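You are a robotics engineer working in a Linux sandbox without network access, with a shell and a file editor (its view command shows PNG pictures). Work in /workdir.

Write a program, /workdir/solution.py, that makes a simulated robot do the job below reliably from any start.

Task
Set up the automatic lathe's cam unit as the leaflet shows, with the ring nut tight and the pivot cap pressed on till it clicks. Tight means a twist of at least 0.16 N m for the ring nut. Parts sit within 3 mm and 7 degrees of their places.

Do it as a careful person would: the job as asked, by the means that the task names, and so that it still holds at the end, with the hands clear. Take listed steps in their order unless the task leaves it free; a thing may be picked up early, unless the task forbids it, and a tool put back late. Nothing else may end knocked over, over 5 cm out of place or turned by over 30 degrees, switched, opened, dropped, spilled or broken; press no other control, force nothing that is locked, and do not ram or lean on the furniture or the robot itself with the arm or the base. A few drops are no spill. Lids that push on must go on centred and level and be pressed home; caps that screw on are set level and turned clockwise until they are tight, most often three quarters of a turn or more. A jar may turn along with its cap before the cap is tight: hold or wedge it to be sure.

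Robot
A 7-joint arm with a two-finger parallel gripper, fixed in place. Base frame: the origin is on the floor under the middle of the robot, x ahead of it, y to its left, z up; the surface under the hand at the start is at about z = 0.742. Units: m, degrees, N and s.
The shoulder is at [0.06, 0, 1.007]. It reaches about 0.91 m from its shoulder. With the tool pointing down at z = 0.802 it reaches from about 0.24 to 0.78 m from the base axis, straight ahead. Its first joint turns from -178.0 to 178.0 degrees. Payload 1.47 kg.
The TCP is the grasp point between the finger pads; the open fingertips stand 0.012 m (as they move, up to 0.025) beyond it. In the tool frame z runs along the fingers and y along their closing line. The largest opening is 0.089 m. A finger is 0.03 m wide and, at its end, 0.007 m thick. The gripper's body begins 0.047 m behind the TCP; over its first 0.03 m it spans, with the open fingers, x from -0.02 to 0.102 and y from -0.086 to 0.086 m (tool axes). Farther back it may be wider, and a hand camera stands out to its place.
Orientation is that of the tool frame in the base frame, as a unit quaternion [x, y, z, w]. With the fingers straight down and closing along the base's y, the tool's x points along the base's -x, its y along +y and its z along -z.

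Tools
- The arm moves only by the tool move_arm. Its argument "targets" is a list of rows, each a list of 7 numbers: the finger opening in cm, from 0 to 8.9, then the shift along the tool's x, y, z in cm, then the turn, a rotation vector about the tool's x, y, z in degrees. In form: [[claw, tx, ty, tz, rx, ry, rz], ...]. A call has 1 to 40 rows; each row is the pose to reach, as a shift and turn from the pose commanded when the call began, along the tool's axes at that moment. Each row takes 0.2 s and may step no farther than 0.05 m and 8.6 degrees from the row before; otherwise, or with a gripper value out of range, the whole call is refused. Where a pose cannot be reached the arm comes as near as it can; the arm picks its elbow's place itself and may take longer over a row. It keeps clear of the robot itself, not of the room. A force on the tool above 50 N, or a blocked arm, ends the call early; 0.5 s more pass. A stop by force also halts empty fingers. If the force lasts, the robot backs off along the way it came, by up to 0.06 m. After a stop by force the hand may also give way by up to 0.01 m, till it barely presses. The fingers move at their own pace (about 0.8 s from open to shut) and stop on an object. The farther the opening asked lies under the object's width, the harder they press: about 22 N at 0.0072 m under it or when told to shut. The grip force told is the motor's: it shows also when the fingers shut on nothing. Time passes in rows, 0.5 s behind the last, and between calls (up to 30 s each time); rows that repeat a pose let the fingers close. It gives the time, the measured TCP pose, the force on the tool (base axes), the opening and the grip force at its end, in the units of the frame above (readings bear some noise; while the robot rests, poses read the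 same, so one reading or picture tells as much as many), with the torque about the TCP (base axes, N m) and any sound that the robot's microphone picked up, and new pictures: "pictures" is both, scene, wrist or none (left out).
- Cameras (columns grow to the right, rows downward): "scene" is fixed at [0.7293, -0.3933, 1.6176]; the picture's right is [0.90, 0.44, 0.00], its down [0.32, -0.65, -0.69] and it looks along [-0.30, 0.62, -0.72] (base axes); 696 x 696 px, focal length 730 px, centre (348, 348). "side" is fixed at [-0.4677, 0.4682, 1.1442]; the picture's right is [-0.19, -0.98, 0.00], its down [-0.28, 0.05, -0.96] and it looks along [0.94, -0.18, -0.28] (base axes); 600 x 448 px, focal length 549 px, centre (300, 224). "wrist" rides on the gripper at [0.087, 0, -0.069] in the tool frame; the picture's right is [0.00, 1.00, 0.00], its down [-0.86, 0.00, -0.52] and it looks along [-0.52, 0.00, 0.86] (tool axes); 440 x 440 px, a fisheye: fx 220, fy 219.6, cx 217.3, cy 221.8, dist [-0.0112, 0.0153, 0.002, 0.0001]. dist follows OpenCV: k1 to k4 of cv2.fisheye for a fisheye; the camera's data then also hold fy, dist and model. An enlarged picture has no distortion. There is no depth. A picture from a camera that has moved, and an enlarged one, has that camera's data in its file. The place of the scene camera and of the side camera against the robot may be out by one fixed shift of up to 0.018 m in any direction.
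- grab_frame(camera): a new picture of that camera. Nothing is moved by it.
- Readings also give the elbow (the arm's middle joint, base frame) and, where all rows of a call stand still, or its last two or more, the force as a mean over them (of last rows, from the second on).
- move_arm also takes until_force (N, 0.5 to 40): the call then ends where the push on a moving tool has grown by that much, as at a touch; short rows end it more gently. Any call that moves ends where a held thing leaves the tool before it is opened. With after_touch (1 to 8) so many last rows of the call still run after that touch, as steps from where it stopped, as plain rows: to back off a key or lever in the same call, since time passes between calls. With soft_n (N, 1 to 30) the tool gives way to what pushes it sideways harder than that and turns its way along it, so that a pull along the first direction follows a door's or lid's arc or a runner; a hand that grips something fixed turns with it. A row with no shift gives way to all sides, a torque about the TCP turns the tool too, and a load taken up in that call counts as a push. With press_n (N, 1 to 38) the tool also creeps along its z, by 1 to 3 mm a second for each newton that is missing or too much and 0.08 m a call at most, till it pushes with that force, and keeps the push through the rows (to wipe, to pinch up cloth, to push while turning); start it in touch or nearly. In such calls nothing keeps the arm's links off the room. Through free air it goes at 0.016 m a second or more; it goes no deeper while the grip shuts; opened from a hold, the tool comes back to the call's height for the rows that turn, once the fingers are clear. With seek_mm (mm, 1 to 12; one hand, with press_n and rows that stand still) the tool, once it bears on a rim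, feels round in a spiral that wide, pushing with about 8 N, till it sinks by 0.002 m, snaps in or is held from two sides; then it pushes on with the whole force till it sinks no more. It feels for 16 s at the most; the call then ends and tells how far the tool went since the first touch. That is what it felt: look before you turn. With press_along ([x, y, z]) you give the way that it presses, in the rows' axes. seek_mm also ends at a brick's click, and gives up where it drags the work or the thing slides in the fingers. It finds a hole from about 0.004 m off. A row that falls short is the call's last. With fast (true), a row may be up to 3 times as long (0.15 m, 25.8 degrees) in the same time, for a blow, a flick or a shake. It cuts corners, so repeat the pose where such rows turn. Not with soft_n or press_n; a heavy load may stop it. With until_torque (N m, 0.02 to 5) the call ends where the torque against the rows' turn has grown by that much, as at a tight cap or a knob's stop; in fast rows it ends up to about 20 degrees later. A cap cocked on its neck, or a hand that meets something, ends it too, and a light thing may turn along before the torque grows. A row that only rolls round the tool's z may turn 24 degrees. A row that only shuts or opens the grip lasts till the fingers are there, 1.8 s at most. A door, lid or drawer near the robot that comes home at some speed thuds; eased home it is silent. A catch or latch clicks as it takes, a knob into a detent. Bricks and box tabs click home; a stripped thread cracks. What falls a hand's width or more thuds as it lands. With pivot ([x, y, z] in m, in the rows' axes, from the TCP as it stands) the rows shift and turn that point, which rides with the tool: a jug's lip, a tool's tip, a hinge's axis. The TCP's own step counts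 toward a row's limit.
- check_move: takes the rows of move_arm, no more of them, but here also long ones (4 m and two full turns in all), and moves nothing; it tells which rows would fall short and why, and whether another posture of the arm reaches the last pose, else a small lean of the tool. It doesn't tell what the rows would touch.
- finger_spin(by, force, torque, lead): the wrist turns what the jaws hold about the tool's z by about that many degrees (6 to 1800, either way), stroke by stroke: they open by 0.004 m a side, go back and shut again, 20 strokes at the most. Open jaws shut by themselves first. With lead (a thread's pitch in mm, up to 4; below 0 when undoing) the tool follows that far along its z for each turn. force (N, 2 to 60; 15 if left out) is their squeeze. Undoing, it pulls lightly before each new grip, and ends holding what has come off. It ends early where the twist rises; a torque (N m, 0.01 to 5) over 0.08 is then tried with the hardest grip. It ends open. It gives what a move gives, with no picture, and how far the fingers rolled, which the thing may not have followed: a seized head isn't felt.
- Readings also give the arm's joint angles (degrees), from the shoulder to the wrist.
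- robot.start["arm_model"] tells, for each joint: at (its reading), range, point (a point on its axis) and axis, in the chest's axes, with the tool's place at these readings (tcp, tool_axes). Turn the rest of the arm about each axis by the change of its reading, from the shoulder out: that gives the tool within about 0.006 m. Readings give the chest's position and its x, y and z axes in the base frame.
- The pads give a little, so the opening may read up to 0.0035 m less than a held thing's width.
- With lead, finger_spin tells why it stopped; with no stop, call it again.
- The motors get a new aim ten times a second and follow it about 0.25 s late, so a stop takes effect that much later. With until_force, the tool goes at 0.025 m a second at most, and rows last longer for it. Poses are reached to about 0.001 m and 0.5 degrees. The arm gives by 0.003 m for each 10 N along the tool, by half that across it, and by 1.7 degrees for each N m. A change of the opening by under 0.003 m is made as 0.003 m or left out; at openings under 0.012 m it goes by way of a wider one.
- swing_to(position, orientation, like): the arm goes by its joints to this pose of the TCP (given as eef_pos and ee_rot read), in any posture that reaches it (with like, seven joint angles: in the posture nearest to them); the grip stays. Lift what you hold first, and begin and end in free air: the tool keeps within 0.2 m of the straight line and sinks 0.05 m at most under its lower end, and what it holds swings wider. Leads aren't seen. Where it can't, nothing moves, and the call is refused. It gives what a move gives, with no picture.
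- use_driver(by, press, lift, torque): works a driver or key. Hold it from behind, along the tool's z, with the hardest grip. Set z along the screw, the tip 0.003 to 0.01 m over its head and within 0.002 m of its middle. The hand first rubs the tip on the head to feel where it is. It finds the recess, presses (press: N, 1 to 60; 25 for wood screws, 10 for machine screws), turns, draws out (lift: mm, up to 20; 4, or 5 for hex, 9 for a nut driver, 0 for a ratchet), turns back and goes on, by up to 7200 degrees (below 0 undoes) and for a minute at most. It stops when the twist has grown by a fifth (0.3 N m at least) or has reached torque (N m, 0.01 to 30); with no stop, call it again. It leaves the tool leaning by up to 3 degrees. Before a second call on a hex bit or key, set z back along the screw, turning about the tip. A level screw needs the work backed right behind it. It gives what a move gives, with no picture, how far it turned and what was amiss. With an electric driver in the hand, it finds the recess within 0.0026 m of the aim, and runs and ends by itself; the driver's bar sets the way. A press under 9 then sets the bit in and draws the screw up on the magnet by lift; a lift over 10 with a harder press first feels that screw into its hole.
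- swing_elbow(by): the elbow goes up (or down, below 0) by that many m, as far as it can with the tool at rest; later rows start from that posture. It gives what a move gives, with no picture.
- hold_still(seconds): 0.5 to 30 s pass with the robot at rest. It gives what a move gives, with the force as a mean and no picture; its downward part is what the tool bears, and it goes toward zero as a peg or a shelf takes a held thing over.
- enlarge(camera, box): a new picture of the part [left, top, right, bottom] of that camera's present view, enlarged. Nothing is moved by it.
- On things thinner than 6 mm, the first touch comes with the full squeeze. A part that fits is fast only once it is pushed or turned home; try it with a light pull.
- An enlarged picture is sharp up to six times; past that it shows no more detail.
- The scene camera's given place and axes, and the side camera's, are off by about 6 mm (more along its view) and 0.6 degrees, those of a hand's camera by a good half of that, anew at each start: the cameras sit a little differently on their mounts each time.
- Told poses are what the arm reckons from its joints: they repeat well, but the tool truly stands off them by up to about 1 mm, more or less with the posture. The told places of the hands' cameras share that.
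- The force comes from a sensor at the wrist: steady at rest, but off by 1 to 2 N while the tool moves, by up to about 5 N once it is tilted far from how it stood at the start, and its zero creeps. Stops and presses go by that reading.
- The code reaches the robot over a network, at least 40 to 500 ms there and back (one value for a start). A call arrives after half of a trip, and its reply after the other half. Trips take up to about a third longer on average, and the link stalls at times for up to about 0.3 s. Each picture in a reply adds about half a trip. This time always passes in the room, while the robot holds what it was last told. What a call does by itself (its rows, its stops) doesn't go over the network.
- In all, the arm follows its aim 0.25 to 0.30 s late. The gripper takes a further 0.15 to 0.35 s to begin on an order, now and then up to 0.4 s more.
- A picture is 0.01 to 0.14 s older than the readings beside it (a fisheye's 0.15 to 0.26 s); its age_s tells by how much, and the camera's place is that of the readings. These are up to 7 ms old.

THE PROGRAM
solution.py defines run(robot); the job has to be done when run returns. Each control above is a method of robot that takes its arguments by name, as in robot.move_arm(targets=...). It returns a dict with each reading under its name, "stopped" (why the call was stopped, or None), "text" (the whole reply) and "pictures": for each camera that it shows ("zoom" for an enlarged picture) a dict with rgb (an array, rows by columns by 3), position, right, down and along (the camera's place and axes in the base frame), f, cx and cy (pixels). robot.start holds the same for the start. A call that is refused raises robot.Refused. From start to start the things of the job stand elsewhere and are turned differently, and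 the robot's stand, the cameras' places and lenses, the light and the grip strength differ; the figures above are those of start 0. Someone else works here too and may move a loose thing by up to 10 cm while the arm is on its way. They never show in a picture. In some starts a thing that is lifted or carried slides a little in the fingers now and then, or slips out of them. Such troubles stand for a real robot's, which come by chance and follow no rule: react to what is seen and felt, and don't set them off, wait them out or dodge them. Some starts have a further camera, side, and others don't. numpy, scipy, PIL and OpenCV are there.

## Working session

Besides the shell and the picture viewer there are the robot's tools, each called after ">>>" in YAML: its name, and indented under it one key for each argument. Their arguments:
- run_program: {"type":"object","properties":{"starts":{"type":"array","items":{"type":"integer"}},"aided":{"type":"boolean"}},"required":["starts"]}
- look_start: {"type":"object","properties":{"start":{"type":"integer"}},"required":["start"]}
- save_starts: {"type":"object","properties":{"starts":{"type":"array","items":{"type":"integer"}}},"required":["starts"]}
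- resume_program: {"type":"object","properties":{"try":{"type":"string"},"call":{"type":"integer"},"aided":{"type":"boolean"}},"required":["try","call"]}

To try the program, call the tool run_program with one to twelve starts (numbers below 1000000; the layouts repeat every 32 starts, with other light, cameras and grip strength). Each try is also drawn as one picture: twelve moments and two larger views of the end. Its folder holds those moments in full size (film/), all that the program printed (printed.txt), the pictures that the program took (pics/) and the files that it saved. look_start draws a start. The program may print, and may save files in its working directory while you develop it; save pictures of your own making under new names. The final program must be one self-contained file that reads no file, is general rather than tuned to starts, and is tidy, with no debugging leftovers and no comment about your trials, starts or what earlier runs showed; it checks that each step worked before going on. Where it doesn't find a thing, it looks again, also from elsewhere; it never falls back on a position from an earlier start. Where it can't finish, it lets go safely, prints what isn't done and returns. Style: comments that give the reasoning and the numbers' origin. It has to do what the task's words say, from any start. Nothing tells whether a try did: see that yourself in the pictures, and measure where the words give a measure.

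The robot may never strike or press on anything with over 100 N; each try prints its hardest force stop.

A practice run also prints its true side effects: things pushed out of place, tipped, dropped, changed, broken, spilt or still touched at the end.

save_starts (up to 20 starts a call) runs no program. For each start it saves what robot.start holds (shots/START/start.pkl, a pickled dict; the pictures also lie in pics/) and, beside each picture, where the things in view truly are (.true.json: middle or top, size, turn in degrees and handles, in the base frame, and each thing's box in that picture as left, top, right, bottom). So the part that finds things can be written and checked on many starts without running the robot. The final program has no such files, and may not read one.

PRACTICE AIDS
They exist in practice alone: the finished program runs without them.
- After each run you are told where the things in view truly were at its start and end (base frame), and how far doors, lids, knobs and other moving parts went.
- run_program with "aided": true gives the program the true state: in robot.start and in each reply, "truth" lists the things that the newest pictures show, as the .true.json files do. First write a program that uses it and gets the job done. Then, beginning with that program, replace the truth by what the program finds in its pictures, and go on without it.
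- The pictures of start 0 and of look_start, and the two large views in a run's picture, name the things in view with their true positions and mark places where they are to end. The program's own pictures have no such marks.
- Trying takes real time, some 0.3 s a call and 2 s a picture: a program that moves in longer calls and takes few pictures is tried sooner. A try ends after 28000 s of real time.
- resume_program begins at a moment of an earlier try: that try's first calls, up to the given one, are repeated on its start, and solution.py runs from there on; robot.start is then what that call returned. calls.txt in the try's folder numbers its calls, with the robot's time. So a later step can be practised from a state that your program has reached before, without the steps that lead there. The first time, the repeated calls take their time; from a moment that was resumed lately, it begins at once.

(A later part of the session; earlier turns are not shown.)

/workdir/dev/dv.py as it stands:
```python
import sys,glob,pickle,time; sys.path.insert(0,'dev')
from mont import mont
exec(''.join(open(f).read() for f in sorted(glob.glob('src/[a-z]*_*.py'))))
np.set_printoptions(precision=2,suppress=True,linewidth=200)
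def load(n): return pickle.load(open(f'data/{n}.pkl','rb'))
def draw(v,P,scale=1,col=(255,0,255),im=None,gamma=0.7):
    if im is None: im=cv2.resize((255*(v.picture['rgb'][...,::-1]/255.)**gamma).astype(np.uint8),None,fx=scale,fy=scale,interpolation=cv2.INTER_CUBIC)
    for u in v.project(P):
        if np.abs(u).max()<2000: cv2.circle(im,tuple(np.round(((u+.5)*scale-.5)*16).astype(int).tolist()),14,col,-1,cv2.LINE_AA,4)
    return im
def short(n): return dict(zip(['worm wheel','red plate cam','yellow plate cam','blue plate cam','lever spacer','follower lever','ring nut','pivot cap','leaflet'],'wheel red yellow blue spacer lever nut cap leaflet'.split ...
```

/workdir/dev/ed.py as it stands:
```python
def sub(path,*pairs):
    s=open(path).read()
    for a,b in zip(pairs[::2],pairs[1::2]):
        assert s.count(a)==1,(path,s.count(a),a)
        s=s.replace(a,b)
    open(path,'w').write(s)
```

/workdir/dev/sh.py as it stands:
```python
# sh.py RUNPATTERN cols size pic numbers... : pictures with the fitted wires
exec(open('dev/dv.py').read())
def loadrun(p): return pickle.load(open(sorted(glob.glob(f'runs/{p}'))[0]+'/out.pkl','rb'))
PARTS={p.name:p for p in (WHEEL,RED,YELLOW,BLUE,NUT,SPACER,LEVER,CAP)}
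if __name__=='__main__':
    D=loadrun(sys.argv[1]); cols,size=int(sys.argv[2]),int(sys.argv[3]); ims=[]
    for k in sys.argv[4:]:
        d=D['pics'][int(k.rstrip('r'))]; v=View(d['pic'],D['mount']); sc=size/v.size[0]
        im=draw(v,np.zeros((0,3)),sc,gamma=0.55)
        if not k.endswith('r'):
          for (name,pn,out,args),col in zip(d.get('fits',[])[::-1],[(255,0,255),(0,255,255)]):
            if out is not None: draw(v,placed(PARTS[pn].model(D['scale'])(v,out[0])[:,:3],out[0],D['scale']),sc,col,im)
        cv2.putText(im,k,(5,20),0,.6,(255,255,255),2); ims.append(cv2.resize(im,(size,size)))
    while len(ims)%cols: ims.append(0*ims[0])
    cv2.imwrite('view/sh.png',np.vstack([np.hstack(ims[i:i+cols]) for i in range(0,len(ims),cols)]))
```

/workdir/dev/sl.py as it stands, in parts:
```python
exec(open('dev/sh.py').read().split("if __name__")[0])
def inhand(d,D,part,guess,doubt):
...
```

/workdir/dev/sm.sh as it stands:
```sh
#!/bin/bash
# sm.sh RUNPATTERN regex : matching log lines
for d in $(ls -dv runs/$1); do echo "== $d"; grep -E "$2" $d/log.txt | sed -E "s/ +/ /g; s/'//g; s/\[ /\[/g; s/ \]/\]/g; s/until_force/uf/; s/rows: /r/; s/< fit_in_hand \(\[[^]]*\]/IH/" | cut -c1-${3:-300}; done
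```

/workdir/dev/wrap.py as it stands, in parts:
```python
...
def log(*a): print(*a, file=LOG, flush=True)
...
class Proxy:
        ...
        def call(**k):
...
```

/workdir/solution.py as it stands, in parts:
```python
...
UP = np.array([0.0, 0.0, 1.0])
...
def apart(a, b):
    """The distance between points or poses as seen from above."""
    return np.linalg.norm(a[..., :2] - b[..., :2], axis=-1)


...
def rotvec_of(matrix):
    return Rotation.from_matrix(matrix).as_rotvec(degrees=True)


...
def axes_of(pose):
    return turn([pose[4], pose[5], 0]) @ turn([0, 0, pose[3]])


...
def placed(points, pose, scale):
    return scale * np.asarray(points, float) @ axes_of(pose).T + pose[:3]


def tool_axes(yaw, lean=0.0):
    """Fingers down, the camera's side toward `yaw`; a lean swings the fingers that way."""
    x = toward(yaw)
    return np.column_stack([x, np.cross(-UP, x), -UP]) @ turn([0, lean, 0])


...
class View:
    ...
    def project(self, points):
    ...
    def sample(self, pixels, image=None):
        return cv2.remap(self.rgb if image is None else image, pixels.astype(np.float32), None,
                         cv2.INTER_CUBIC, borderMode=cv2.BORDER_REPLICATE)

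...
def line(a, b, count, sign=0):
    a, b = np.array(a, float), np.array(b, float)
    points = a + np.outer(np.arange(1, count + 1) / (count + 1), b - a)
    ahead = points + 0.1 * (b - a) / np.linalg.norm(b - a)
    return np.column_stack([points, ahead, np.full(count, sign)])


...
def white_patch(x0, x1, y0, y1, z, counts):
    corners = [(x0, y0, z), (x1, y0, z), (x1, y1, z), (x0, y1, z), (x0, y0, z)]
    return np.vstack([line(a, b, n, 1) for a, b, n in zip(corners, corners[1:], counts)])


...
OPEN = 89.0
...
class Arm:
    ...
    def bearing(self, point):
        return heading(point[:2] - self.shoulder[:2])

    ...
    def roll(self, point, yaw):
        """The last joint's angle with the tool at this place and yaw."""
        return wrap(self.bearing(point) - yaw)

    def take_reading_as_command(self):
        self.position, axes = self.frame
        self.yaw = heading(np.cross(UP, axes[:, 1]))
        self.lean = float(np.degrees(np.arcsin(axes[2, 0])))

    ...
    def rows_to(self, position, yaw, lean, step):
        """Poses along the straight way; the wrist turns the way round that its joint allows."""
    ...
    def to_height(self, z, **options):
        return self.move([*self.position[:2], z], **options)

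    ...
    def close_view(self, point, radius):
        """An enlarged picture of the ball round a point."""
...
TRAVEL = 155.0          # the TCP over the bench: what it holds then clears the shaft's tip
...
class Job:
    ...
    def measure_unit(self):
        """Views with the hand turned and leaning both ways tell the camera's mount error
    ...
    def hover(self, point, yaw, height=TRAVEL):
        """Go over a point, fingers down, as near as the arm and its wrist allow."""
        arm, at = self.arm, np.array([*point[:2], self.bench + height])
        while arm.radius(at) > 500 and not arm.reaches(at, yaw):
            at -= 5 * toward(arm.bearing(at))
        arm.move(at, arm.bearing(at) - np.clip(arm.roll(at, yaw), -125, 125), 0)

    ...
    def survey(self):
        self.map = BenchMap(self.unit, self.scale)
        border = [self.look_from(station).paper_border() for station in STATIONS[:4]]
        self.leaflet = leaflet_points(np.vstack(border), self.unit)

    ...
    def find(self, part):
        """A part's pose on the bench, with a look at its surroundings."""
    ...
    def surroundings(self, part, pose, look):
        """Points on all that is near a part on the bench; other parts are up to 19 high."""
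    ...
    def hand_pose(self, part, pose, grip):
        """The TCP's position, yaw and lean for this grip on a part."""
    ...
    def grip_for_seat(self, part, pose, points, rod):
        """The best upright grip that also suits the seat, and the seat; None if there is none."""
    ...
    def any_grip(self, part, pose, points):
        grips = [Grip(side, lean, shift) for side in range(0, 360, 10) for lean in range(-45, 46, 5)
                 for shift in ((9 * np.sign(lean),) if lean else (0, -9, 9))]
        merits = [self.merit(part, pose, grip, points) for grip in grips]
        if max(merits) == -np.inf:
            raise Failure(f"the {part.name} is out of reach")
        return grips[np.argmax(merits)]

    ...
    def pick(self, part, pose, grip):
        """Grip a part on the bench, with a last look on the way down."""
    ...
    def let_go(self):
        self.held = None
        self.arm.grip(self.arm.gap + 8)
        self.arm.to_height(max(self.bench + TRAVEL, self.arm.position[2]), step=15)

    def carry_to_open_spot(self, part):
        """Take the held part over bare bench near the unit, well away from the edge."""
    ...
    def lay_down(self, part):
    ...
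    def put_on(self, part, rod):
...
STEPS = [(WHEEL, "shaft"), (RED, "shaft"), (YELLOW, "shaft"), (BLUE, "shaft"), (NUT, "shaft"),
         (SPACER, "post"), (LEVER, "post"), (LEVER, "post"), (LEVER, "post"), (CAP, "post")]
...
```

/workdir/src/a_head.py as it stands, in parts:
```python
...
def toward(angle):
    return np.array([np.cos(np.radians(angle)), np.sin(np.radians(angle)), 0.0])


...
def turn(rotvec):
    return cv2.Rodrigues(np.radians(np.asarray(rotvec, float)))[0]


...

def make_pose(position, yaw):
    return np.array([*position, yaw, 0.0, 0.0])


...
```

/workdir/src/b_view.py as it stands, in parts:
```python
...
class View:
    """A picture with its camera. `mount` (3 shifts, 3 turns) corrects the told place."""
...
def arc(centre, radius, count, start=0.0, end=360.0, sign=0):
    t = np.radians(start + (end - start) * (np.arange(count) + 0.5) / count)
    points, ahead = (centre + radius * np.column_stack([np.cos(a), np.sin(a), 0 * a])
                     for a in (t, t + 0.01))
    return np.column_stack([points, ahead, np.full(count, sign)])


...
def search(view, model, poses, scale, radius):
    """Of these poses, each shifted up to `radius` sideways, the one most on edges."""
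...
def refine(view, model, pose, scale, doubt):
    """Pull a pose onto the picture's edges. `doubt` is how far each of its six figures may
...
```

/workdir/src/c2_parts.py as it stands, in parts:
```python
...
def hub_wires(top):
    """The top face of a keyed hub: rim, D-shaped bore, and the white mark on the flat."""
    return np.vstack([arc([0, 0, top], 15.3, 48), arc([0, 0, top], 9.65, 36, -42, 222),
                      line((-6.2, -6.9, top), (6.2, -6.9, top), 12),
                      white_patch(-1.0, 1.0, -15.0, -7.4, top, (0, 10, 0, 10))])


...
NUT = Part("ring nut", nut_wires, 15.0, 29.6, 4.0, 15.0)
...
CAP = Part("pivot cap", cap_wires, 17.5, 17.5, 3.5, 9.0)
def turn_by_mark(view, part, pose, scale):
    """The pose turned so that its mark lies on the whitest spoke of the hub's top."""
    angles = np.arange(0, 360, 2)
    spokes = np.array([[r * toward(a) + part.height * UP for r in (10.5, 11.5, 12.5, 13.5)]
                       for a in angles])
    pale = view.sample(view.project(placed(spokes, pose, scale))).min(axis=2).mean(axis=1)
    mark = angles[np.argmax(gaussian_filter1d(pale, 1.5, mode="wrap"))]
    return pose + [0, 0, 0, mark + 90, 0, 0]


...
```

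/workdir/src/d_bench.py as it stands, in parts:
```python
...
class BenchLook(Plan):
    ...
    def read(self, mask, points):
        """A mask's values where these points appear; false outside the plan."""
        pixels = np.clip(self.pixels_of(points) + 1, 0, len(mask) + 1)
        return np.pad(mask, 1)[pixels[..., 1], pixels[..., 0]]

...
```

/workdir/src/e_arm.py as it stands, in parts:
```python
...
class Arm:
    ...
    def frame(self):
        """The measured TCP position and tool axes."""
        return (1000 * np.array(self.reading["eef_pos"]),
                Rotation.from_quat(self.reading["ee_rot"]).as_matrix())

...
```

```bash
cd /workdir && cat > /tmp/e.py <<'E'
import sys; sys.path.insert(0,'dev')
from ed import sub
sub('src/c2_parts.py','''                      white_patch(-1.0, 1.0, -15.0, -7.4, top, (0, 10, 0, 10))])''','''                      *(line((x, -15.0, top), (x, -7.4, top), 10) for x in (-1, 1))])''',
'''    pale = view.sample(view.project(placed(spokes, pose, scale))).min(axis=2).mean(axis=1)
    mark = angles[np.argmax(gaussian_filter1d(pale, 1.5, mode="wrap"))]
''','''    colours = view.sample(view.project(placed(spokes, pose, scale))).mean(axis=1) + 10
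    grey = gaussian_filter1d(colours.min(1) / colours.max(1), 1.5, mode="wrap")
    mark = angles[np.argmax(grey - np.maximum(np.roll(grey, 6), np.roll(grey, -6)))]
''')
E
python3 /tmp/e.py
cat > dev/drops.py <<'E'

# ======== drop experiment
def _run(robot):
    job = Job(robot); arm = job.arm
    job.measure_unit(); job.survey()
    rng = np.random.default_rng(int(job.unit[0] * 10))
    def drop(part, rod):
        pose, look = job.find(part)
        points = job.surroundings(part, pose, look)
        plan = job.grip_for_seat(part, pose, points, rod)
        if plan is None:
            job.pick(part, pose, job.any_grip(part, pose, points)); job.lay_down(part); return True
        grip, seat = plan
        job.pick(part, pose, grip)
        job.carry_to_open_spot(part)
        at, yaw, _ = job.hand_pose(part, seat, grip)
        z = job.bench + 110 + job.held[0][2]
        arm.to_height(z, step=20)
        poses = arm.rows_to(np.array([*at[:2], z]), yaw, 0, 25)
        k = int(rng.integers(1, len(poses) + 1)); poses = poses[:k + 3]
        axes = tool_axes(arm.yaw, arm.lean)
        rows = [[(arm.opening if i < k - 2 else arm.gap + 5) / 10, *(axes.T @ (p - arm.position) / 10).tolist(), *rotvec_of(axes.T @ tool_axes(y, l)).tolist()] for i, (p, y, l) in enumerate(poses)]
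        rows[-1][0] = (arm.gap + 5) / 10
        arm.call('move_arm', targets=rows + rows[-1:] * 3)
        arm.take_reading_as_command(); frm = poses[k - 1][0]; job.held = None
        arm.opening = OPEN
        job.hover(placed((40, -40, 0), job.unit, 1), arm.yaw, 215)
        job.look()
        c = [t for t in robot.truth if t['name'].replace('plate ', '') == part.name and not any(np.linalg.norm(np.array(t['centre']) - o) < .004 for o in old)]
        if not c: log('DROP', part.name, 'unseen'); return False
        t = min(c, key=lambda t: apart(1000 * np.array(t['centre']), frm)); p = 1000 * np.array(t['centre'])
        rel = lambda p: ((p - job.unit[:3]) @ axes_of(job.unit) + (job.unit[2] - job.bench) * UP).round()
        ok = t['tilt'] < 2 and p[2] - job.bench < 12
        log('DROP', part.name, 'from', rel(frm)[:2], 'to', rel(p), 'tilt', t['tilt'], 'OK' if ok else f'pic{len(PICS)}')
        if not ok:
            for a, h in ((0, TRAVEL), (100, 135), (-100, 135)):
                job.hover(p, arm.bearing(p) + a, h)
                arm.close_view(p, part.span + 14); job.look()
        return ok
    for part, rod in STEPS:
        ok = True
        try:
            for _ in range(1 if rod == 'shaft' and rng.random() < .5 else 2):
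                job.arm.opening = OPEN; job.hover(placed((40, -40, 0), job.unit, 1), arm.yaw, 215); job.look()
                old = [np.array(t['centre']) for t in robot.truth]
                ok = drop(part, rod)
                if not ok: break
            if ok and part not in (NUT, CAP) and job.put_on(part, rod): job.stacks[rod].append(part)
        except (Retry, Failure) as why:
            log('DROP', part.name, repr(why)); job.let_go()
E
cat src/*.py dev/wrap.py dev/drops.py > solution.py
```

```text
(no output)
```

>>> run_program:
  starts: [0,2,4,5,7,9,11,13]
  aided: true

```text
start 0: the program ran to its end; ended at 851 s after 515 calls; force stops 0; side effects: none; picture: runs/017_start0/film.png
truly, at the start (base frame, m): worm wheel middle [0.551, 0.414, 0.75], turned 55.0 degrees; red plate cam middle [0.262, 0.526, 0.749], turned 115.0 degrees; yellow plate cam middle [0.368, 0.655, 0.749], turned -22.0 degrees; blue plate cam middle [0.331, 0.276, 0.749], turned 8.0 degrees; lever spacer middle [0.259, 0.257, 0.75], turned -43.0 degrees; follower lever middle [0.411, 0.207, 0.749], turned 77.0 degrees; follower lever middle [0.593, 0.123, 0.749], turned 12.0 degrees; follower lever middle [0.784, 0.131, 0.749], turned -10.0 degrees; ring nut middle [0.644, 0.189, 0.749], turned -42.0 degrees; pivot cap middle [0.49, 0.193, 0.75], turned 155.0 degrees
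truly, at the end (base frame, m): worm wheel middle [0.681, 0.379, 0.75], turned -89.0 degrees; red plate cam middle [0.475, 0.349, 0.749], turned 52.0 degrees; yellow plate cam middle [0.543, 0.302, 0.768], turned -42.0 degrees; blue plate cam middle [0.54, 0.429, 0.749], turned -102.0 degrees; lever spacer middle [0.557, 0.243, 0.769], turned 174.0 degrees; follower lever middle [0.539, 0.169, 0.749], turned 53.0 degrees; follower lever middle [0.551, 0.247, 0.784], turned -41.0 degrees; follower lever middle [0.723, 0.055, 0.749], turned -8.0 degrees; ring nut middle [0.436, 0.112, 0.749], turned -85.0 degrees; pivot cap middle [0.459, 0.155, 0.751], turned -144.0 degrees; leaflet middle [0.704, 0.508, 0.873], turned -34.0 degrees

start 2: the program ran to its end; ended at 505 s after 358 calls; force stops 0; side effects: cu spacer on the floor; cu lever0 on the floor; picture: runs/017_start2/film.png
truly, at the start (base frame, m): worm wheel middle [0.287, 0.522, 0.749], turned 34.0 degrees; red plate cam middle [0.395, 0.315, 0.749], turned 93.0 degrees; yellow plate cam middle [0.315, 0.623, 0.749], turned -26.0 degrees; blue plate cam middle [0.161, 0.631, 0.749], turned -167.0 degrees; lever spacer middle [0.442, 0.235, 0.749], turned 55.0 degrees; follower lever middle [0.509, 0.278, 0.749], turned -17.0 degrees; follower lever middle [0.78, 0.26, 0.749], turned 25.0 degrees; follower lever middle [0.703, 0.36, 0.749], turned 159.0 degrees; ring nut middle [0.373, 0.509, 0.749], turned -124.0 degrees; pivot cap middle [0.613, 0.212, 0.75], turned -124.0 degrees
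truly, at the end (base frame, m):

start 4: the program ran to its end; ended at 692 s after 532 calls; force stops 0; side effects: none; picture: runs/017_start4/film.png
truly, at the start (base frame, m): worm wheel middle [0.554, 0.424, 0.744], turned -75.0 degrees; red plate cam middle [0.236, 0.557, 0.744], turned -134.0 degrees; yellow plate cam middle [0.391, 0.54, 0.744], turned 5.0 degrees; blue plate cam middle [0.285, 0.337, 0.744], turned -141.0 degrees; lever spacer middle [0.31, 0.445, 0.744], turned -66.0 degrees; follower lever middle [0.413, 0.193, 0.744], turned 121.0 degrees; follower lever middle [0.562, 0.118, 0.744], turned -95.0 degrees; follower lever middle [0.595, 0.273, 0.744], turned 38.0 degrees; ring nut middle [0.589, 0.356, 0.744], turned -17.0 degrees; pivot cap middle [0.224, 0.385, 0.745], turned -162.0 degrees
truly, at the end (base frame, m): worm wheel middle [0.431, 0.362, 0.76], turned -58.0 degrees; red plate cam middle [0.328, 0.262, 0.744], turned 124.0 degrees; yellow plate cam middle [0.501, 0.45, 0.752], turned -46.0 degrees; blue plate cam middle [0.4, 0.377, 0.767], turned -107.0 degrees; lever spacer middle [0.467, 0.342, 0.763], turned 125.0 degrees; follower lever middle [0.313, 0.507, 0.744], turned 85.0 degrees; follower lever middle [0.411, 0.29, 0.744], turned -78.0 degrees; follower lever middle [0.565, 0.388, 0.744], turned -52.0 degrees; ring nut middle [0.642, 0.447, 0.751], turned 45.0 degrees; pivot cap middle [0.36, 0.335, 0.745], turned 105.0 degrees; leaflet middle [0.657, 0.611, 0.869], turned -54.0 degrees

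start 5: the program ran to its end; ended at 527 s after 390 calls; force stops 0; side effects: none; picture: runs/017_start5/film.png
truly, at the start (base frame, m): worm wheel middle [0.455, 0.501, 0.752], turned -102.0 degrees; red plate cam middle [0.334, 0.595, 0.751], turned 28.0 degrees; yellow plate cam middle [0.157, 0.44, 0.751], turned 151.0 degrees; blue plate cam middle [0.359, 0.292, 0.751], turned -94.0 degrees; lever spacer middle [0.389, 0.11, 0.752], turned 151.0 degrees; follower lever middle [0.52, 0.071, 0.751], turned 48.0 degrees; follower lever middle [0.467, 0.19, 0.751], turned 177.0 degrees; follower lever middle [0.627, 0.197, 0.751], turned 139.0 degrees; ring nut middle [0.184, 0.651, 0.751], turned 125.0 degrees; pivot cap middle [0.314, 0.389, 0.753], turned -113.0 degrees
truly, at the end (base frame, m): worm wheel middle [0.421, 0.409, 0.772], turned -50.0 degrees; red plate cam middle [0.436, 0.497, 0.76], turned -65.0 degrees; yellow plate cam middle [0.426, 0.413, 0.789], turned -48.0 degrees; blue plate cam middle [0.34, 0.348, 0.751], turned -118.0 degrees; lever spacer middle [0.39, 0.292, 0.752], turned 126.0 degrees; follower lever middle [0.52, 0.071, 0.751], turned 48.0 degrees; follower lever middle [0.478, 0.357, 0.767], turned -93.0 degrees; follower lever middle [0.627, 0.197, 0.751], turned 139.0 degrees; ring nut middle [0.379, 0.441, 0.767], turned 99.0 degrees; pivot cap middle [0.322, 0.383, 0.753], turned -146.0 degrees; leaflet middle [0.616, 0.607, 0.88], turned -46.0 degrees

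start 7: the program ran to its end; ended at 736 s after 539 calls; force stops 0; side effects: none; picture: runs/017_start7/film.png
truly, at the start (base frame, m): worm wheel middle [0.371, 0.375, 0.742], turned 33.0 degrees; red plate cam middle [0.342, 0.591, 0.741], turned -139.0 degrees; yellow plate cam middle [0.313, 0.445, 0.741], turned -133.0 degrees; blue plate cam middle [0.52, 0.574, 0.741], turned 43.0 degrees; lever spacer middle [0.263, 0.399, 0.742], turned 101.0 degrees; follower lever middle [0.452, 0.3, 0.741], turned 163.0 degrees; follower lever middle [0.581, 0.277, 0.741], turned 60.0 degrees; follower lever middle [0.575, 0.373, 0.741], turned -132.0 degrees; ring nut middle [0.227, 0.587, 0.741], turned -135.0 degrees; pivot cap middle [0.755, 0.218, 0.743], turned -66.0 degrees
truly, at the end (base frame, m): worm wheel middle [0.388, 0.447, 0.742], turned 122.0 degrees; red plate cam middle [0.426, 0.401, 0.741], turned -100.0 degrees; yellow plate cam middle [0.384, 0.363, 0.741], turned 75.0 degrees; blue plate cam middle [0.458, 0.518, 0.761], turned -39.0 degrees; lever spacer middle [0.384, 0.411, 0.744], turned 0.0 degrees; follower lever middle [0.329, 0.42, 0.741], turned -117.0 degrees; follower lever middle [0.472, 0.464, 0.776], turned -40.0 degrees; follower lever middle [0.472, 0.464, 0.761], turned -39.0 degrees; ring nut middle [0.424, 0.514, 0.762], turned -57.0 degrees; pivot cap middle [0.469, 0.401, 0.743], turned 74.0 degrees; leaflet middle [0.577, 0.767, 0.863], turned -30.0 degrees

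start 9: the program ran to its end; ended at 1066 s after 662 calls; force stops 0; side effects: none; picture: runs/017_start9/film.png
truly, at the start (base frame, m): worm wheel middle [0.219, 0.5, 0.741], turned -108.0 degrees; red plate cam middle [0.144, 0.44, 0.74], turned 155.0 degrees; yellow plate cam middle [0.346, 0.565, 0.74], turned -115.0 degrees; blue plate cam middle [0.47, 0.506, 0.74], turned -169.0 degrees; lever spacer middle [0.64, 0.356, 0.741], turned 48.0 degrees; follower lever middle [0.344, 0.363, 0.74], turned 110.0 degrees; follower lever middle [0.575, 0.146, 0.74], turned -65.0 degrees; follower lever middle [0.734, 0.131, 0.74], turned -73.0 degrees; ring nut middle [0.442, 0.203, 0.74], turned 53.0 degrees; pivot cap middle [0.247, 0.307, 0.741], turned 159.0 degrees
truly, at the end (base frame, m): worm wheel middle [0.427, 0.328, 0.755], turned -94.0 degrees; red plate cam middle [0.409, 0.275, 0.74], turned 81.0 degrees; yellow plate cam middle [0.472, 0.361, 0.758], turned -50.0 degrees; blue plate cam middle [0.469, 0.359, 0.773], turned -50.0 degrees; lever spacer middle [0.523, 0.328, 0.755], turned 4.0 degrees; follower lever middle [0.458, 0.33, 0.761], turned -33.0 degrees; follower lever middle [0.435, 0.079, 0.742], turned -107.0 degrees; follower lever middle [0.598, 0.202, 0.74], turned -36.0 degrees; ring nut middle [0.401, 0.213, 0.74], turned 25.0 degrees; pivot cap middle [0.388, 0.304, 0.741], turned 144.0 degrees; leaflet middle [0.679, 0.524, 0.857], turned -46.0 degrees

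start 11: the program ran to its end; ended at 690 s after 530 calls; force stops 0; side effects: none; picture: runs/017_start11/film.png
truly, at the start (base frame, m): worm wheel middle [0.321, 0.345, 0.757], turned 49.0 degrees; red plate cam middle [0.268, 0.527, 0.756], turned -153.0 degrees; yellow plate cam middle [0.153, 0.697, 0.756], turned -74.0 degrees; blue plate cam middle [0.367, 0.578, 0.756], turned 66.0 degrees; lever spacer middle [0.21, 0.421, 0.757], turned -93.0 degrees; follower lever middle [0.608, 0.202, 0.756], turned 30.0 degrees; follower lever middle [0.665, 0.31, 0.756], turned -165.0 degrees; follower lever middle [0.402, 0.308, 0.756], turned -166.0 degrees; ring nut middle [0.386, 0.669, 0.756], turned 146.0 degrees; pivot cap middle [0.322, 0.436, 0.758], turned -11.0 degrees
truly, at the end (base frame, m): worm wheel middle [0.459, 0.457, 0.776], turned -39.0 degrees; red plate cam middle [0.457, 0.465, 0.792], turned -40.0 degrees; yellow plate cam middle [0.436, 0.413, 0.771], turned 45.0 degrees; blue plate cam middle [0.358, 0.371, 0.756], turned -141.0 degrees; lever spacer middle [0.39, 0.4, 0.758], turned 132.0 degrees; follower lever middle [0.511, 0.259, 0.756], turned -58.0 degrees; follower lever middle [0.405, 0.44, 0.774], turned -96.0 degrees; follower lever middle [0.469, 0.274, 0.758], turned 90.0 degrees; ring nut middle [0.365, 0.334, 0.756], turned -92.0 degrees; pivot cap middle [0.559, 0.302, 0.758], turned -130.0 degrees; leaflet middle [0.661, 0.651, 0.874], turned -50.0 degrees

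start 13: the program ran to its end; ended at 982 s after 612 calls; force stops 0; side effects: none; picture: runs/017_start13/film.png
truly, at the start (base frame, m): worm wheel middle [0.372, 0.563, 0.746], turned -2.0 degrees; red plate cam middle [0.248, 0.518, 0.745], turned 86.0 degrees; yellow plate cam middle [0.213, 0.407, 0.745], turned 109.0 degrees; blue plate cam middle [0.111, 0.605, 0.745], turned 2.0 degrees; lever spacer middle [0.395, 0.271, 0.746], turned -8.0 degrees; follower lever middle [0.404, 0.329, 0.745], turned -47.0 degrees; follower lever middle [0.496, 0.14, 0.745], turned 131.0 degrees; follower lever middle [0.587, 0.327, 0.745], turned -116.0 degrees; ring nut middle [0.286, 0.707, 0.745], turned 17.0 degrees; pivot cap middle [0.513, 0.197, 0.746], turned 7.0 degrees; leaflet middle [0.574, 0.695, 0.864], turned -27.0 degrees
truly, at the end (base frame, m): worm wheel middle [0.331, 0.397, 0.746], turned -78.0 degrees; red plate cam middle [0.39, 0.506, 0.76], turned -46.0 degrees; yellow plate cam middle [0.414, 0.431, 0.76], turned -68.0 degrees; blue plate cam middle [0.426, 0.477, 0.765], turned -44.0 degrees; lever spacer middle [0.387, 0.353, 0.752], turned -48.0 degrees; follower lever middle [0.404, 0.329, 0.745], turned -47.0 degrees; follower lever middle [0.231, 0.495, 0.745], turned -21.0 degrees; follower lever middle [0.555, 0.309, 0.747], turned -7.0 degrees; ring nut middle [0.33, 0.526, 0.745], turned 7.0 degrees; pivot cap middle [0.273, 0.271, 0.746], turned 104.0 degrees
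```

```bash
cd /workdir; dev/sm.sh '017_*' 'DROP' 200 | sed -E 's/DROP //; s/\.//g; s/(worm|follower|ring|pivot) //; s/lever spacer/spacer/; s/ cam//; s/from //; s/ tilt 0 OK//' | paste -sd';' | sed 's/==/\n/g'
```

```text
 runs/017_start0;wheel [1 9] to [53 155 9] tilt 180 pic16;red [-45 -9] to [-81 -8 15] tilt 18 pic27;blue [-106 -42] to [-120 -32 8];blue [-57 48] to [-86 99 8] tilt 180 pic53;nut [53 -61] to [46 -208 8] tilt 180 pic64;spacer [77 -86] to [59 -76 9];lever [145 -107] to [149 -158 8];lever [-92 -76] to [-128 -96 8];lever [76 -69] to [86 -97 8] tilt 170 pic106;lever Retry(it is no longer where it was);cap [-15 -86] to [35 -160 10] tilt 90 pic122;
 runs/017_start2;wheel Retry(it is no longer where it was);red [-22 -125] to [-14 -135 8];yellow [0 0] to [-21 -91 9] tilt 170 pic31;blue [-39 -36] to [-54 -129 8] tilt 180 pic42;nut [0 0] to [67 -113 117] tilt 0 pic53;spacer unseen;lever unseen;lever unseen;lever unseen;cap unseen;
 runs/017_start4;wheel [9 -23] to [11 -46 24] tilt 0 pic16;red [7 -60] to [15 -187 8] tilt 180 pic27;yellow [2 20] to [-1 63 16] tilt 20 pic38;blue [-2 -36] to [-20 -53 32] tilt 26 pic49;nut [26 35] to [100 97 15] tilt 90 pic60;spacer [51 -30] to [51 -31 27] tilt 0 pic71;lever [261 4] to [240 7 8];lever [-30 -45] to [-174 -31 8];lever [75 -24] to [84 72 8] tilt 170 pic97;lever [63 -50] to [51 -107 8] tilt 170 pic110;cap [-9 -97] to [-16 -114 9] tilt 90 pic126;
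 runs/017_start5;wheel [30 75] to [32 86 10];red [-83 2] to [-101 -1 9];red [-25 23] to [-58 69 18] tilt 21 pic32;yellow [-108 -101] to [-111 -112 9];blue [-14 -87] to [-24 -149 120] tilt 0 pic56;nut unseen;spacer unseen;lever unseen;lever Retry(it is no longer where it was);lever Retry(it is no longer where it was);cap [-41 -90] to [-46 -91 11];cap Retry(the fingers met something);
 runs/017_start7;wheel [72 -90] to [-6 -95 11] tilt 170 pic16;red [56 -91] to [34 -77 21] tilt 167 pic27;yellow [0 0] to [41 -166 7] tilt 180 pic38;nut [-21 -11] to [-25 -24 28] tilt 157 pic59;spacer [11 -107] to [8 -130 10] tilt 90 pic70;lever [-54 -67] to [-94 -92 8] tilt 170 pic81;lever [-76 -77] to [-90 -66 7];lever [-50 -122] to [-38 -157 7];lever [268 -83] to [305 -88 7];cap [108 -95] to [81 -82 9] tilt 90 pic128;
 runs/017_start9;wheel [11 -63] to [45 -179 9];wheel [5 -30] to [-3 -50 23] tilt 0 pic26;red [19 -112] to [25 -98 8];red Retry(the fingers met something);yellow [0 0] to [-144 21 8];yellow [-8 67] to [-22 70 8];blue [-11 44] to [2 83 8];blue [-70 80] to [-71 85 8];nut [39 -24] to [183 -177 8];nut [59 -72] to [68 -144 8] tilt 180 pic93;spacer [61 11] to [59 23 23] tilt 0 pic104;lever [24 -23] to [15 -25 29] tilt 154 pic115;lever [155 -125] to [174 -85 8] tilt 180 pic126;lever [149 -6] to [203 -1 8];lever [151 -142] to [192 -205 10] tilt 90 pic144;cap [-12 -86] to [-10 -96 9];cap Failure(the pivot cap is nowhere to be seen);
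 runs/017_start11;wheel [6 -56] to [23 -106 9];red [-8 -110] to [-6 -113 8];yellow [4 -7] to [58 -101 8];yellow [-12 -59] to [-3 -38 31] tilt 143 pic43;blue [-2 -11] to [-22 -129 8] tilt 180 pic54;nut [32 -90] to [5 -154 8];spacer [49 -98] to [-23 -87 11] tilt 90 pic76;lever [71 -50] to [129 -134 10] tilt 90 pic87;lever [128 -59] to [165 -119 8];lever [-35 -24] to [-96 -19 8] tilt 170 pic105;lever [-15 -40] to [-31 -47 26] tilt 3 pic116;cap [50 -53] to [175 -56 10] tilt 90 pic132;
 runs/017_start13;wheel [0 0] to [-15 -122 9] tilt 180 pic16;red [-33 -1] to [-48 -3 23] tilt 0 pic27;yellow [-28 -30] to [21 -40 23] tilt 180 pic38;blue [-40 -19] to [-93 -38 8];blue [-96 -106] to [-78 -88 8];spacer [55 -102] to [56 -116 15] tilt 2 pic69;lever [268 -2] to [301 0 8];lever [184 -60] to [183 -76 8];lever [126 -37] to [208 -33 10] tilt 90 pic96;lever [171 -181] to [157 -181 8];cap [126 -76] to [29 -254 9] tilt 90 pic134
```

```bash
cd /workdir && cat > dev/shm.py <<'E'
# shm.py cols size RUN:pic ... : raw pictures of several runs
exec(open('dev/sh.py').read().split("if __name")[0])
import functools
loadrun=functools.lru_cache(None)(loadrun)
def sheet(ims,cols,out='view/sh.png'):
    while len(ims)%cols: ims.append(0*ims[0])
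    cv2.imwrite(out,np.vstack([np.hstack(ims[i:i+cols]) for i in range(0,len(ims),cols)]))
def get(tag):
    r,k=tag.split(':'); r=r if '_' in r else '017_start'+r; D=loadrun(r); d=D['pics'][int(k)]; return D,d,View(d['pic'],D['mount'])
if __name__=='__main__' and sys.argv[0].endswith('shm.py'):
    cols,size=int(sys.argv[1]),int(sys.argv[2]); ims=[]
    for tag in sys.argv[3:]:
        D,d,v=get(tag); im=cv2.resize(draw(v,np.zeros((0,3)),size/v.size[0],gamma=0.55),(size,size)); cv2.putText(im,tag,(5,20),0,.6,(255,255,255),2); ims.append(im)
    sheet(ims,cols)
E
python3 dev/shm.py 4 350 0:16 0:53 4:27 7:38 0:66 4:60 4:62 4:64 0:124 0:126 11:78 11:80 9:146 9:148 0:108 9:128
```

```text
(no output)
```

View /workdir/view/sh.png

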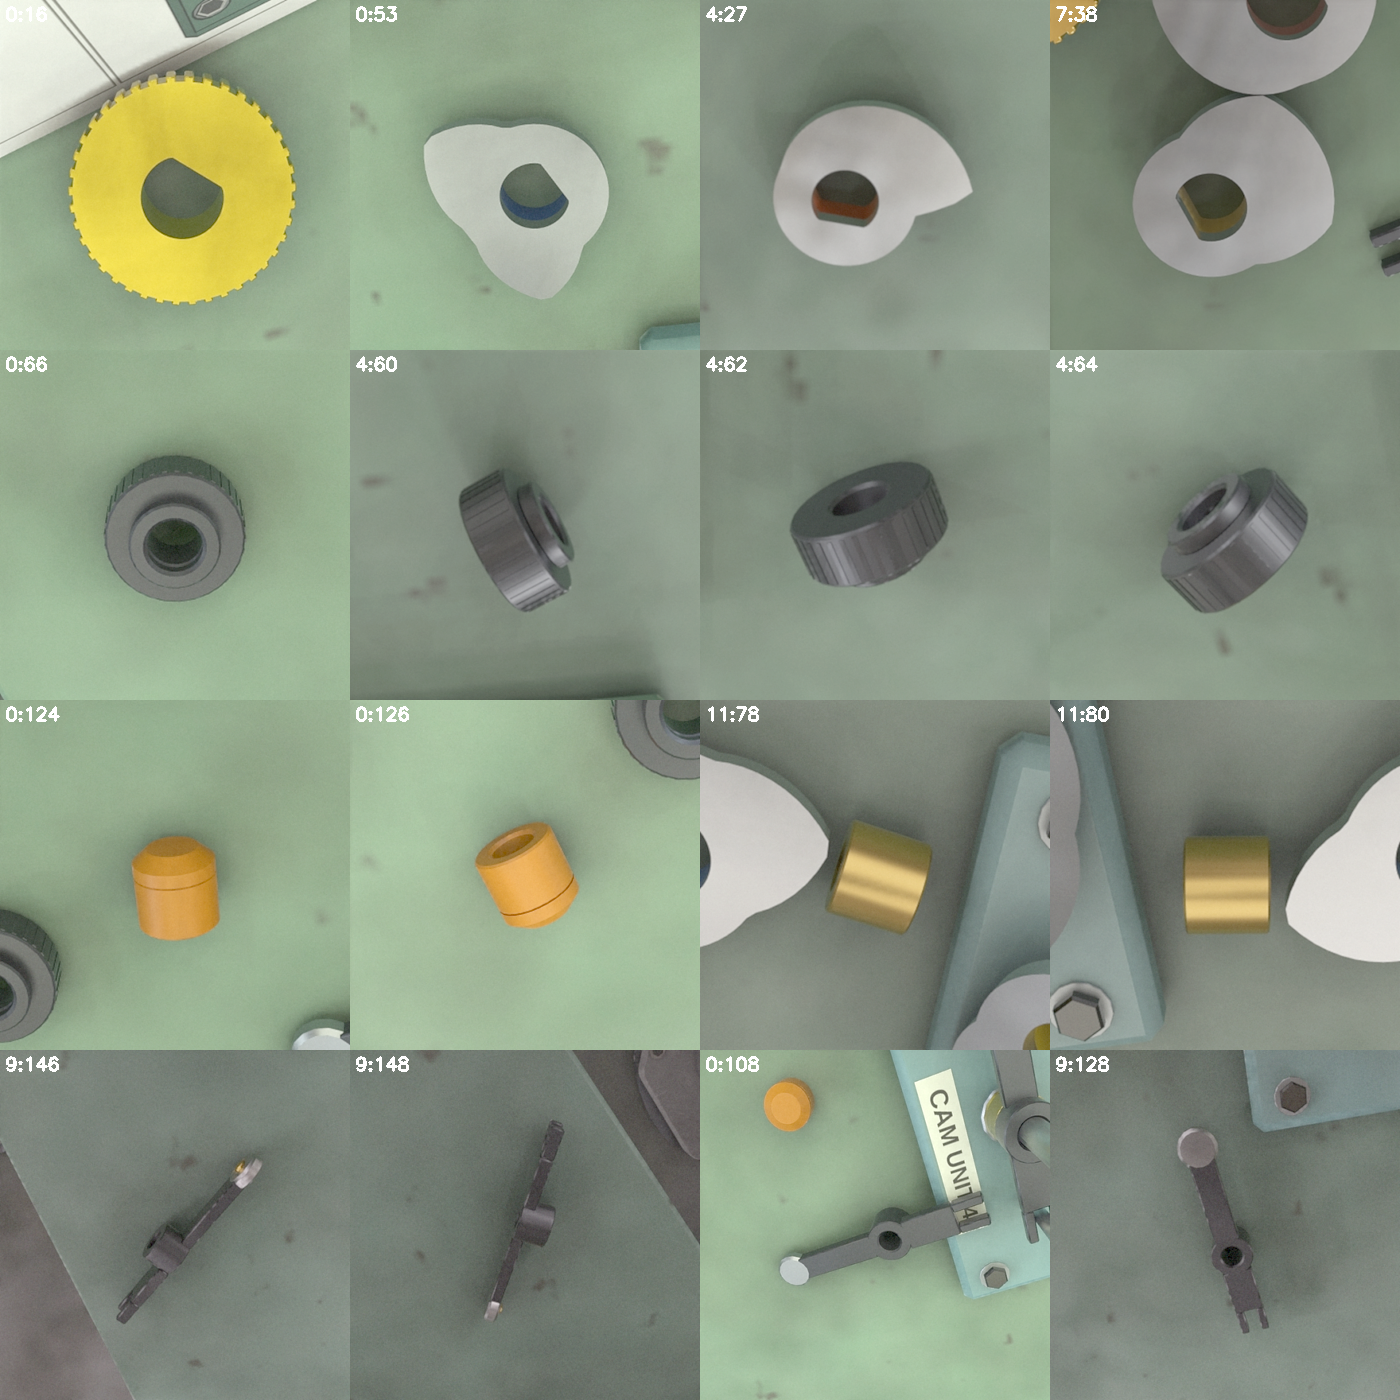

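```bash
cd /workdir && mkdir -p old && cp -r src old/src1 && cat > /tmp/e.py <<'E'
s=open('src/a_head.py').read()
a=s.index('def make_pose')
s=s[:a]+'''def make_pose(position, yaw, pitch=0.0, roll=0.0):
    return np.array([*position, yaw, pitch, roll], float)


def axes_of(pose):
    return turn([0, 0, pose[3]]) @ turn([0, pose[4], 0]) @ turn([pose[5], 0, 0])


def pose_from(position, axes):
    return make_pose(position, *Rotation.from_matrix(axes).as_euler("ZYX", degrees=True))


def placed(points, pose, scale=1.0):
    return scale * np.asarray(points, float) @ axes_of(pose).T + pose[:3]


def compose(frame, pose):
    """A pose that is given in a frame, as seen from outside that frame."""
    return pose_from(placed(pose[:3], frame), axes_of(frame) @ axes_of(pose))


def inverse(pose):
    return pose_from(-pose[:3] @ axes_of(pose), axes_of(pose).T)


def moved(pose, shift=(0, 0, 0), yaw=0.0):
    return pose + make_pose(shift, yaw)


def at_height(pose, z):
    return moved(pose, (z - pose[2]) * UP)


'''
open('src/a_head.py','w').write(s)
E
python3 /tmp/e.py; cat > /tmp/a.py <<'E'
exec(open('dev/shm.py').read())
ims=[]
bore=np.vstack([arc([0,0,0],9.65,36,-42,222),line((-6.2,-6.9,0),(6.2,-6.9,0),12)])
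for name,tags in dict(red=['4:27','4:29','4:31'],yellow=['7:38','7:40','7:42'],blue=['0:53','0:55','0:57','11:54','11:56']).items():
  R=[]
  for tag in tags:
    D,d,v=get(tag); s=D['scale']; t=[t for t in d['truth'] if t['name'].startswith(name)][0]; c=1000*np.array(t['centre'])
    g=search(v,lambda *_:bore,[make_pose([c[0],c[1],D['bench']+15*s],a,0,180) for a in range(0,360,5)],s,12)
    p,sh=refine(v,lambda *_:bore,g,s,np.array([5,5,.02,10,.05,.05]))
    A=np.arange(0,360,2); rr=np.arange(15,42,.1)
    P=np.array([[r*toward(a) for r in rr] for a in A]); L=v.sample(v.project(placed(P,p,s)))[...,0]
    r=rr[gaussian_filter1d(L,2,axis=1,order=1).argmin(1)]; R.append(r)
    print(tag,p,sh)
  r=np.median(R,0); print(name,np.median(np.abs(R-r)),' '.join(f'{a}:{x:.1f}' for a,x in list(zip(A,r))[::2]))
E
python3 /tmp/a.py
```

```text
4:27 [320.25 265.78 750.85 119.2   -0.   180.  ] 0.8958333333333334
4:29 [320.23 265.96 750.84 124.27  -0.03 180.01] 1.0
4:31 [320.38 265.83 750.85 126.04   0.03 180.  ] 0.9375
red 0.0 0:20.4 4:20.4 8:20.4 12:20.4 16:20.4 20:20.5 24:20.8 28:21.3 32:21.7 36:22.1 40:22.5 44:23.0 48:23.4 52:23.8 56:24.3 60:24.7 64:25.1 68:25.6 72:26.0 76:26.4 80:26.8 84:27.3 88:27.7 92:28.2 96:28.6 100:29.0 104:29.5 108:29.9 112:30.4 116:30.8 120:31.2 124:31.7 128:32.1 132:32.5 136:33.0 140:33.4 144:33.8 148:34.3 152:34.7 156:35.2 160:35.4 164:35.8 168:32.8 172:28.9 176:25.0 180:21.5 184:20.4 188:20.4 192:20.5 196:20.4 200:20.4 204:20.4 208:20.4 212:20.4 216:20.4 220:20.4 224:20.4 228:20.4 232:20.4 236:20.4 240:20.4 244:20.4 248:20.4 252:20.4 256:20.4 260:20.4 264:20.4 268:20.4 272:20.4 276:20.4 280:20.4 284:20.4 288:20.4 292:20.4 296:20.4 300:20.4 304:20.4 308:20.4 312:20.4 316:20.4 320:20.4 324:20.4 328:20.4 332:20.4 336:20.4 340:20.4 344:20.4 348:20.4 352:20.4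 356:20.4
7:38 [379.24 364.99 749.76  74.48  -0.02 179.99] 1.0
7:40 [378.8  364.75 749.76  74.45  -0.01 180.01] 1.0
7:42 [379.15 364.7  749.76  74.6    0.   179.98] 1.0
yellow 0.0 0:20.4 4:20.4 8:21.2 12:22.2 16:23.3 20:24.4 24:25.4 28:26.5 32:27.6 36:28.6 40:29.7 44:30.8 48:31.7 52:32.4 56:32.4 60:32.4 64:32.4 68:32.4 72:32.4 76:32.4 80:32.4 84:32.4 88:32.4 92:32.4 96:32.4 100:32.4 104:32.4 108:32.4 112:32.4 116:32.4 120:32.4 124:32.4 128:31.5 132:30.5 136:29.5 140:28.3 144:27.3 148:26.2 152:25.2 156:24.1 160:23.0 164:22.0 168:20.9 172:20.4 176:20.3 180:20.3 184:20.3 188:20.4 192:20.4 196:20.3 200:20.3 204:20.4 208:20.4 212:20.3 216:20.4 220:20.4 224:20.3 228:20.4 232:20.4 236:20.3 240:20.4 244:20.3 248:20.4 252:20.3 256:20.4 260:20.3 264:20.4 268:20.4 272:20.4 276:20.4 280:20.4 284:20.4 288:20.4 292:20.4 296:20.4 300:20.4 304:20.4 308:20.4 312:20.4 316:20.4 320:20.4 324:20.4 328:20.4 332:20.4 336:20.4 340:20.4 344:20.4 348:20.4 352:20.4 356:20.4
0:53 [541.86 427.57 755.64 258.12   0.02 180.01] 1.0
0:55 [541.79 427.21 755.65 258.23   0.01 179.99] 1.0
0:57 [542.23 427.4  755.64 258.2   -0.01 180.02] 1.0
11:54 [360.63 369.36 763.5  223.35   0.02 180.  ] 1.0
11:56 [360.7  369.43 763.5  223.52  -0.01 179.97] 1.0
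blue 0.0 0:22.2 4:23.7 8:25.1 12:26.6 16:28.2 20:29.6 24:31.1 28:32.4 32:32.6 36:32.1 40:31.3 44:30.5 48:29.7 52:28.9 56:28.1 60:27.3 64:26.5 68:25.6 72:24.9 76:24.0 80:23.2 84:22.5 88:22.3 92:22.2 96:22.3 100:22.4 104:23.0 108:23.8 112:24.7 116:25.4 120:26.2 124:27.1 128:27.9 132:28.7 136:29.5 140:30.3 144:31.1 148:31.9 152:32.7 156:32.5 160:31.7 164:30.5 168:29.1 172:27.8 176:26.6 180:25.3 184:23.9 188:22.7 192:21.4 196:20.7 200:20.4 204:20.4 208:20.4 212:20.4 216:20.4 220:20.4 224:20.4 228:20.4 232:20.4 236:20.4 240:20.4 244:20.4 248:20.4 252:20.4 256:20.4 260:20.4 264:20.4 268:20.4 272:20.4 276:20.4 280:20.4 284:20.4 288:20.4 292:20.4 296:20.4 300:20.4 304:20.4 308:20.4 312:20.4 316:20.4 320:20.4 324:20.4 328:20.4 332:20.4 336:20.4 340:20.4 344:20.4 348:20.4 352:20.4 356:21.1
```

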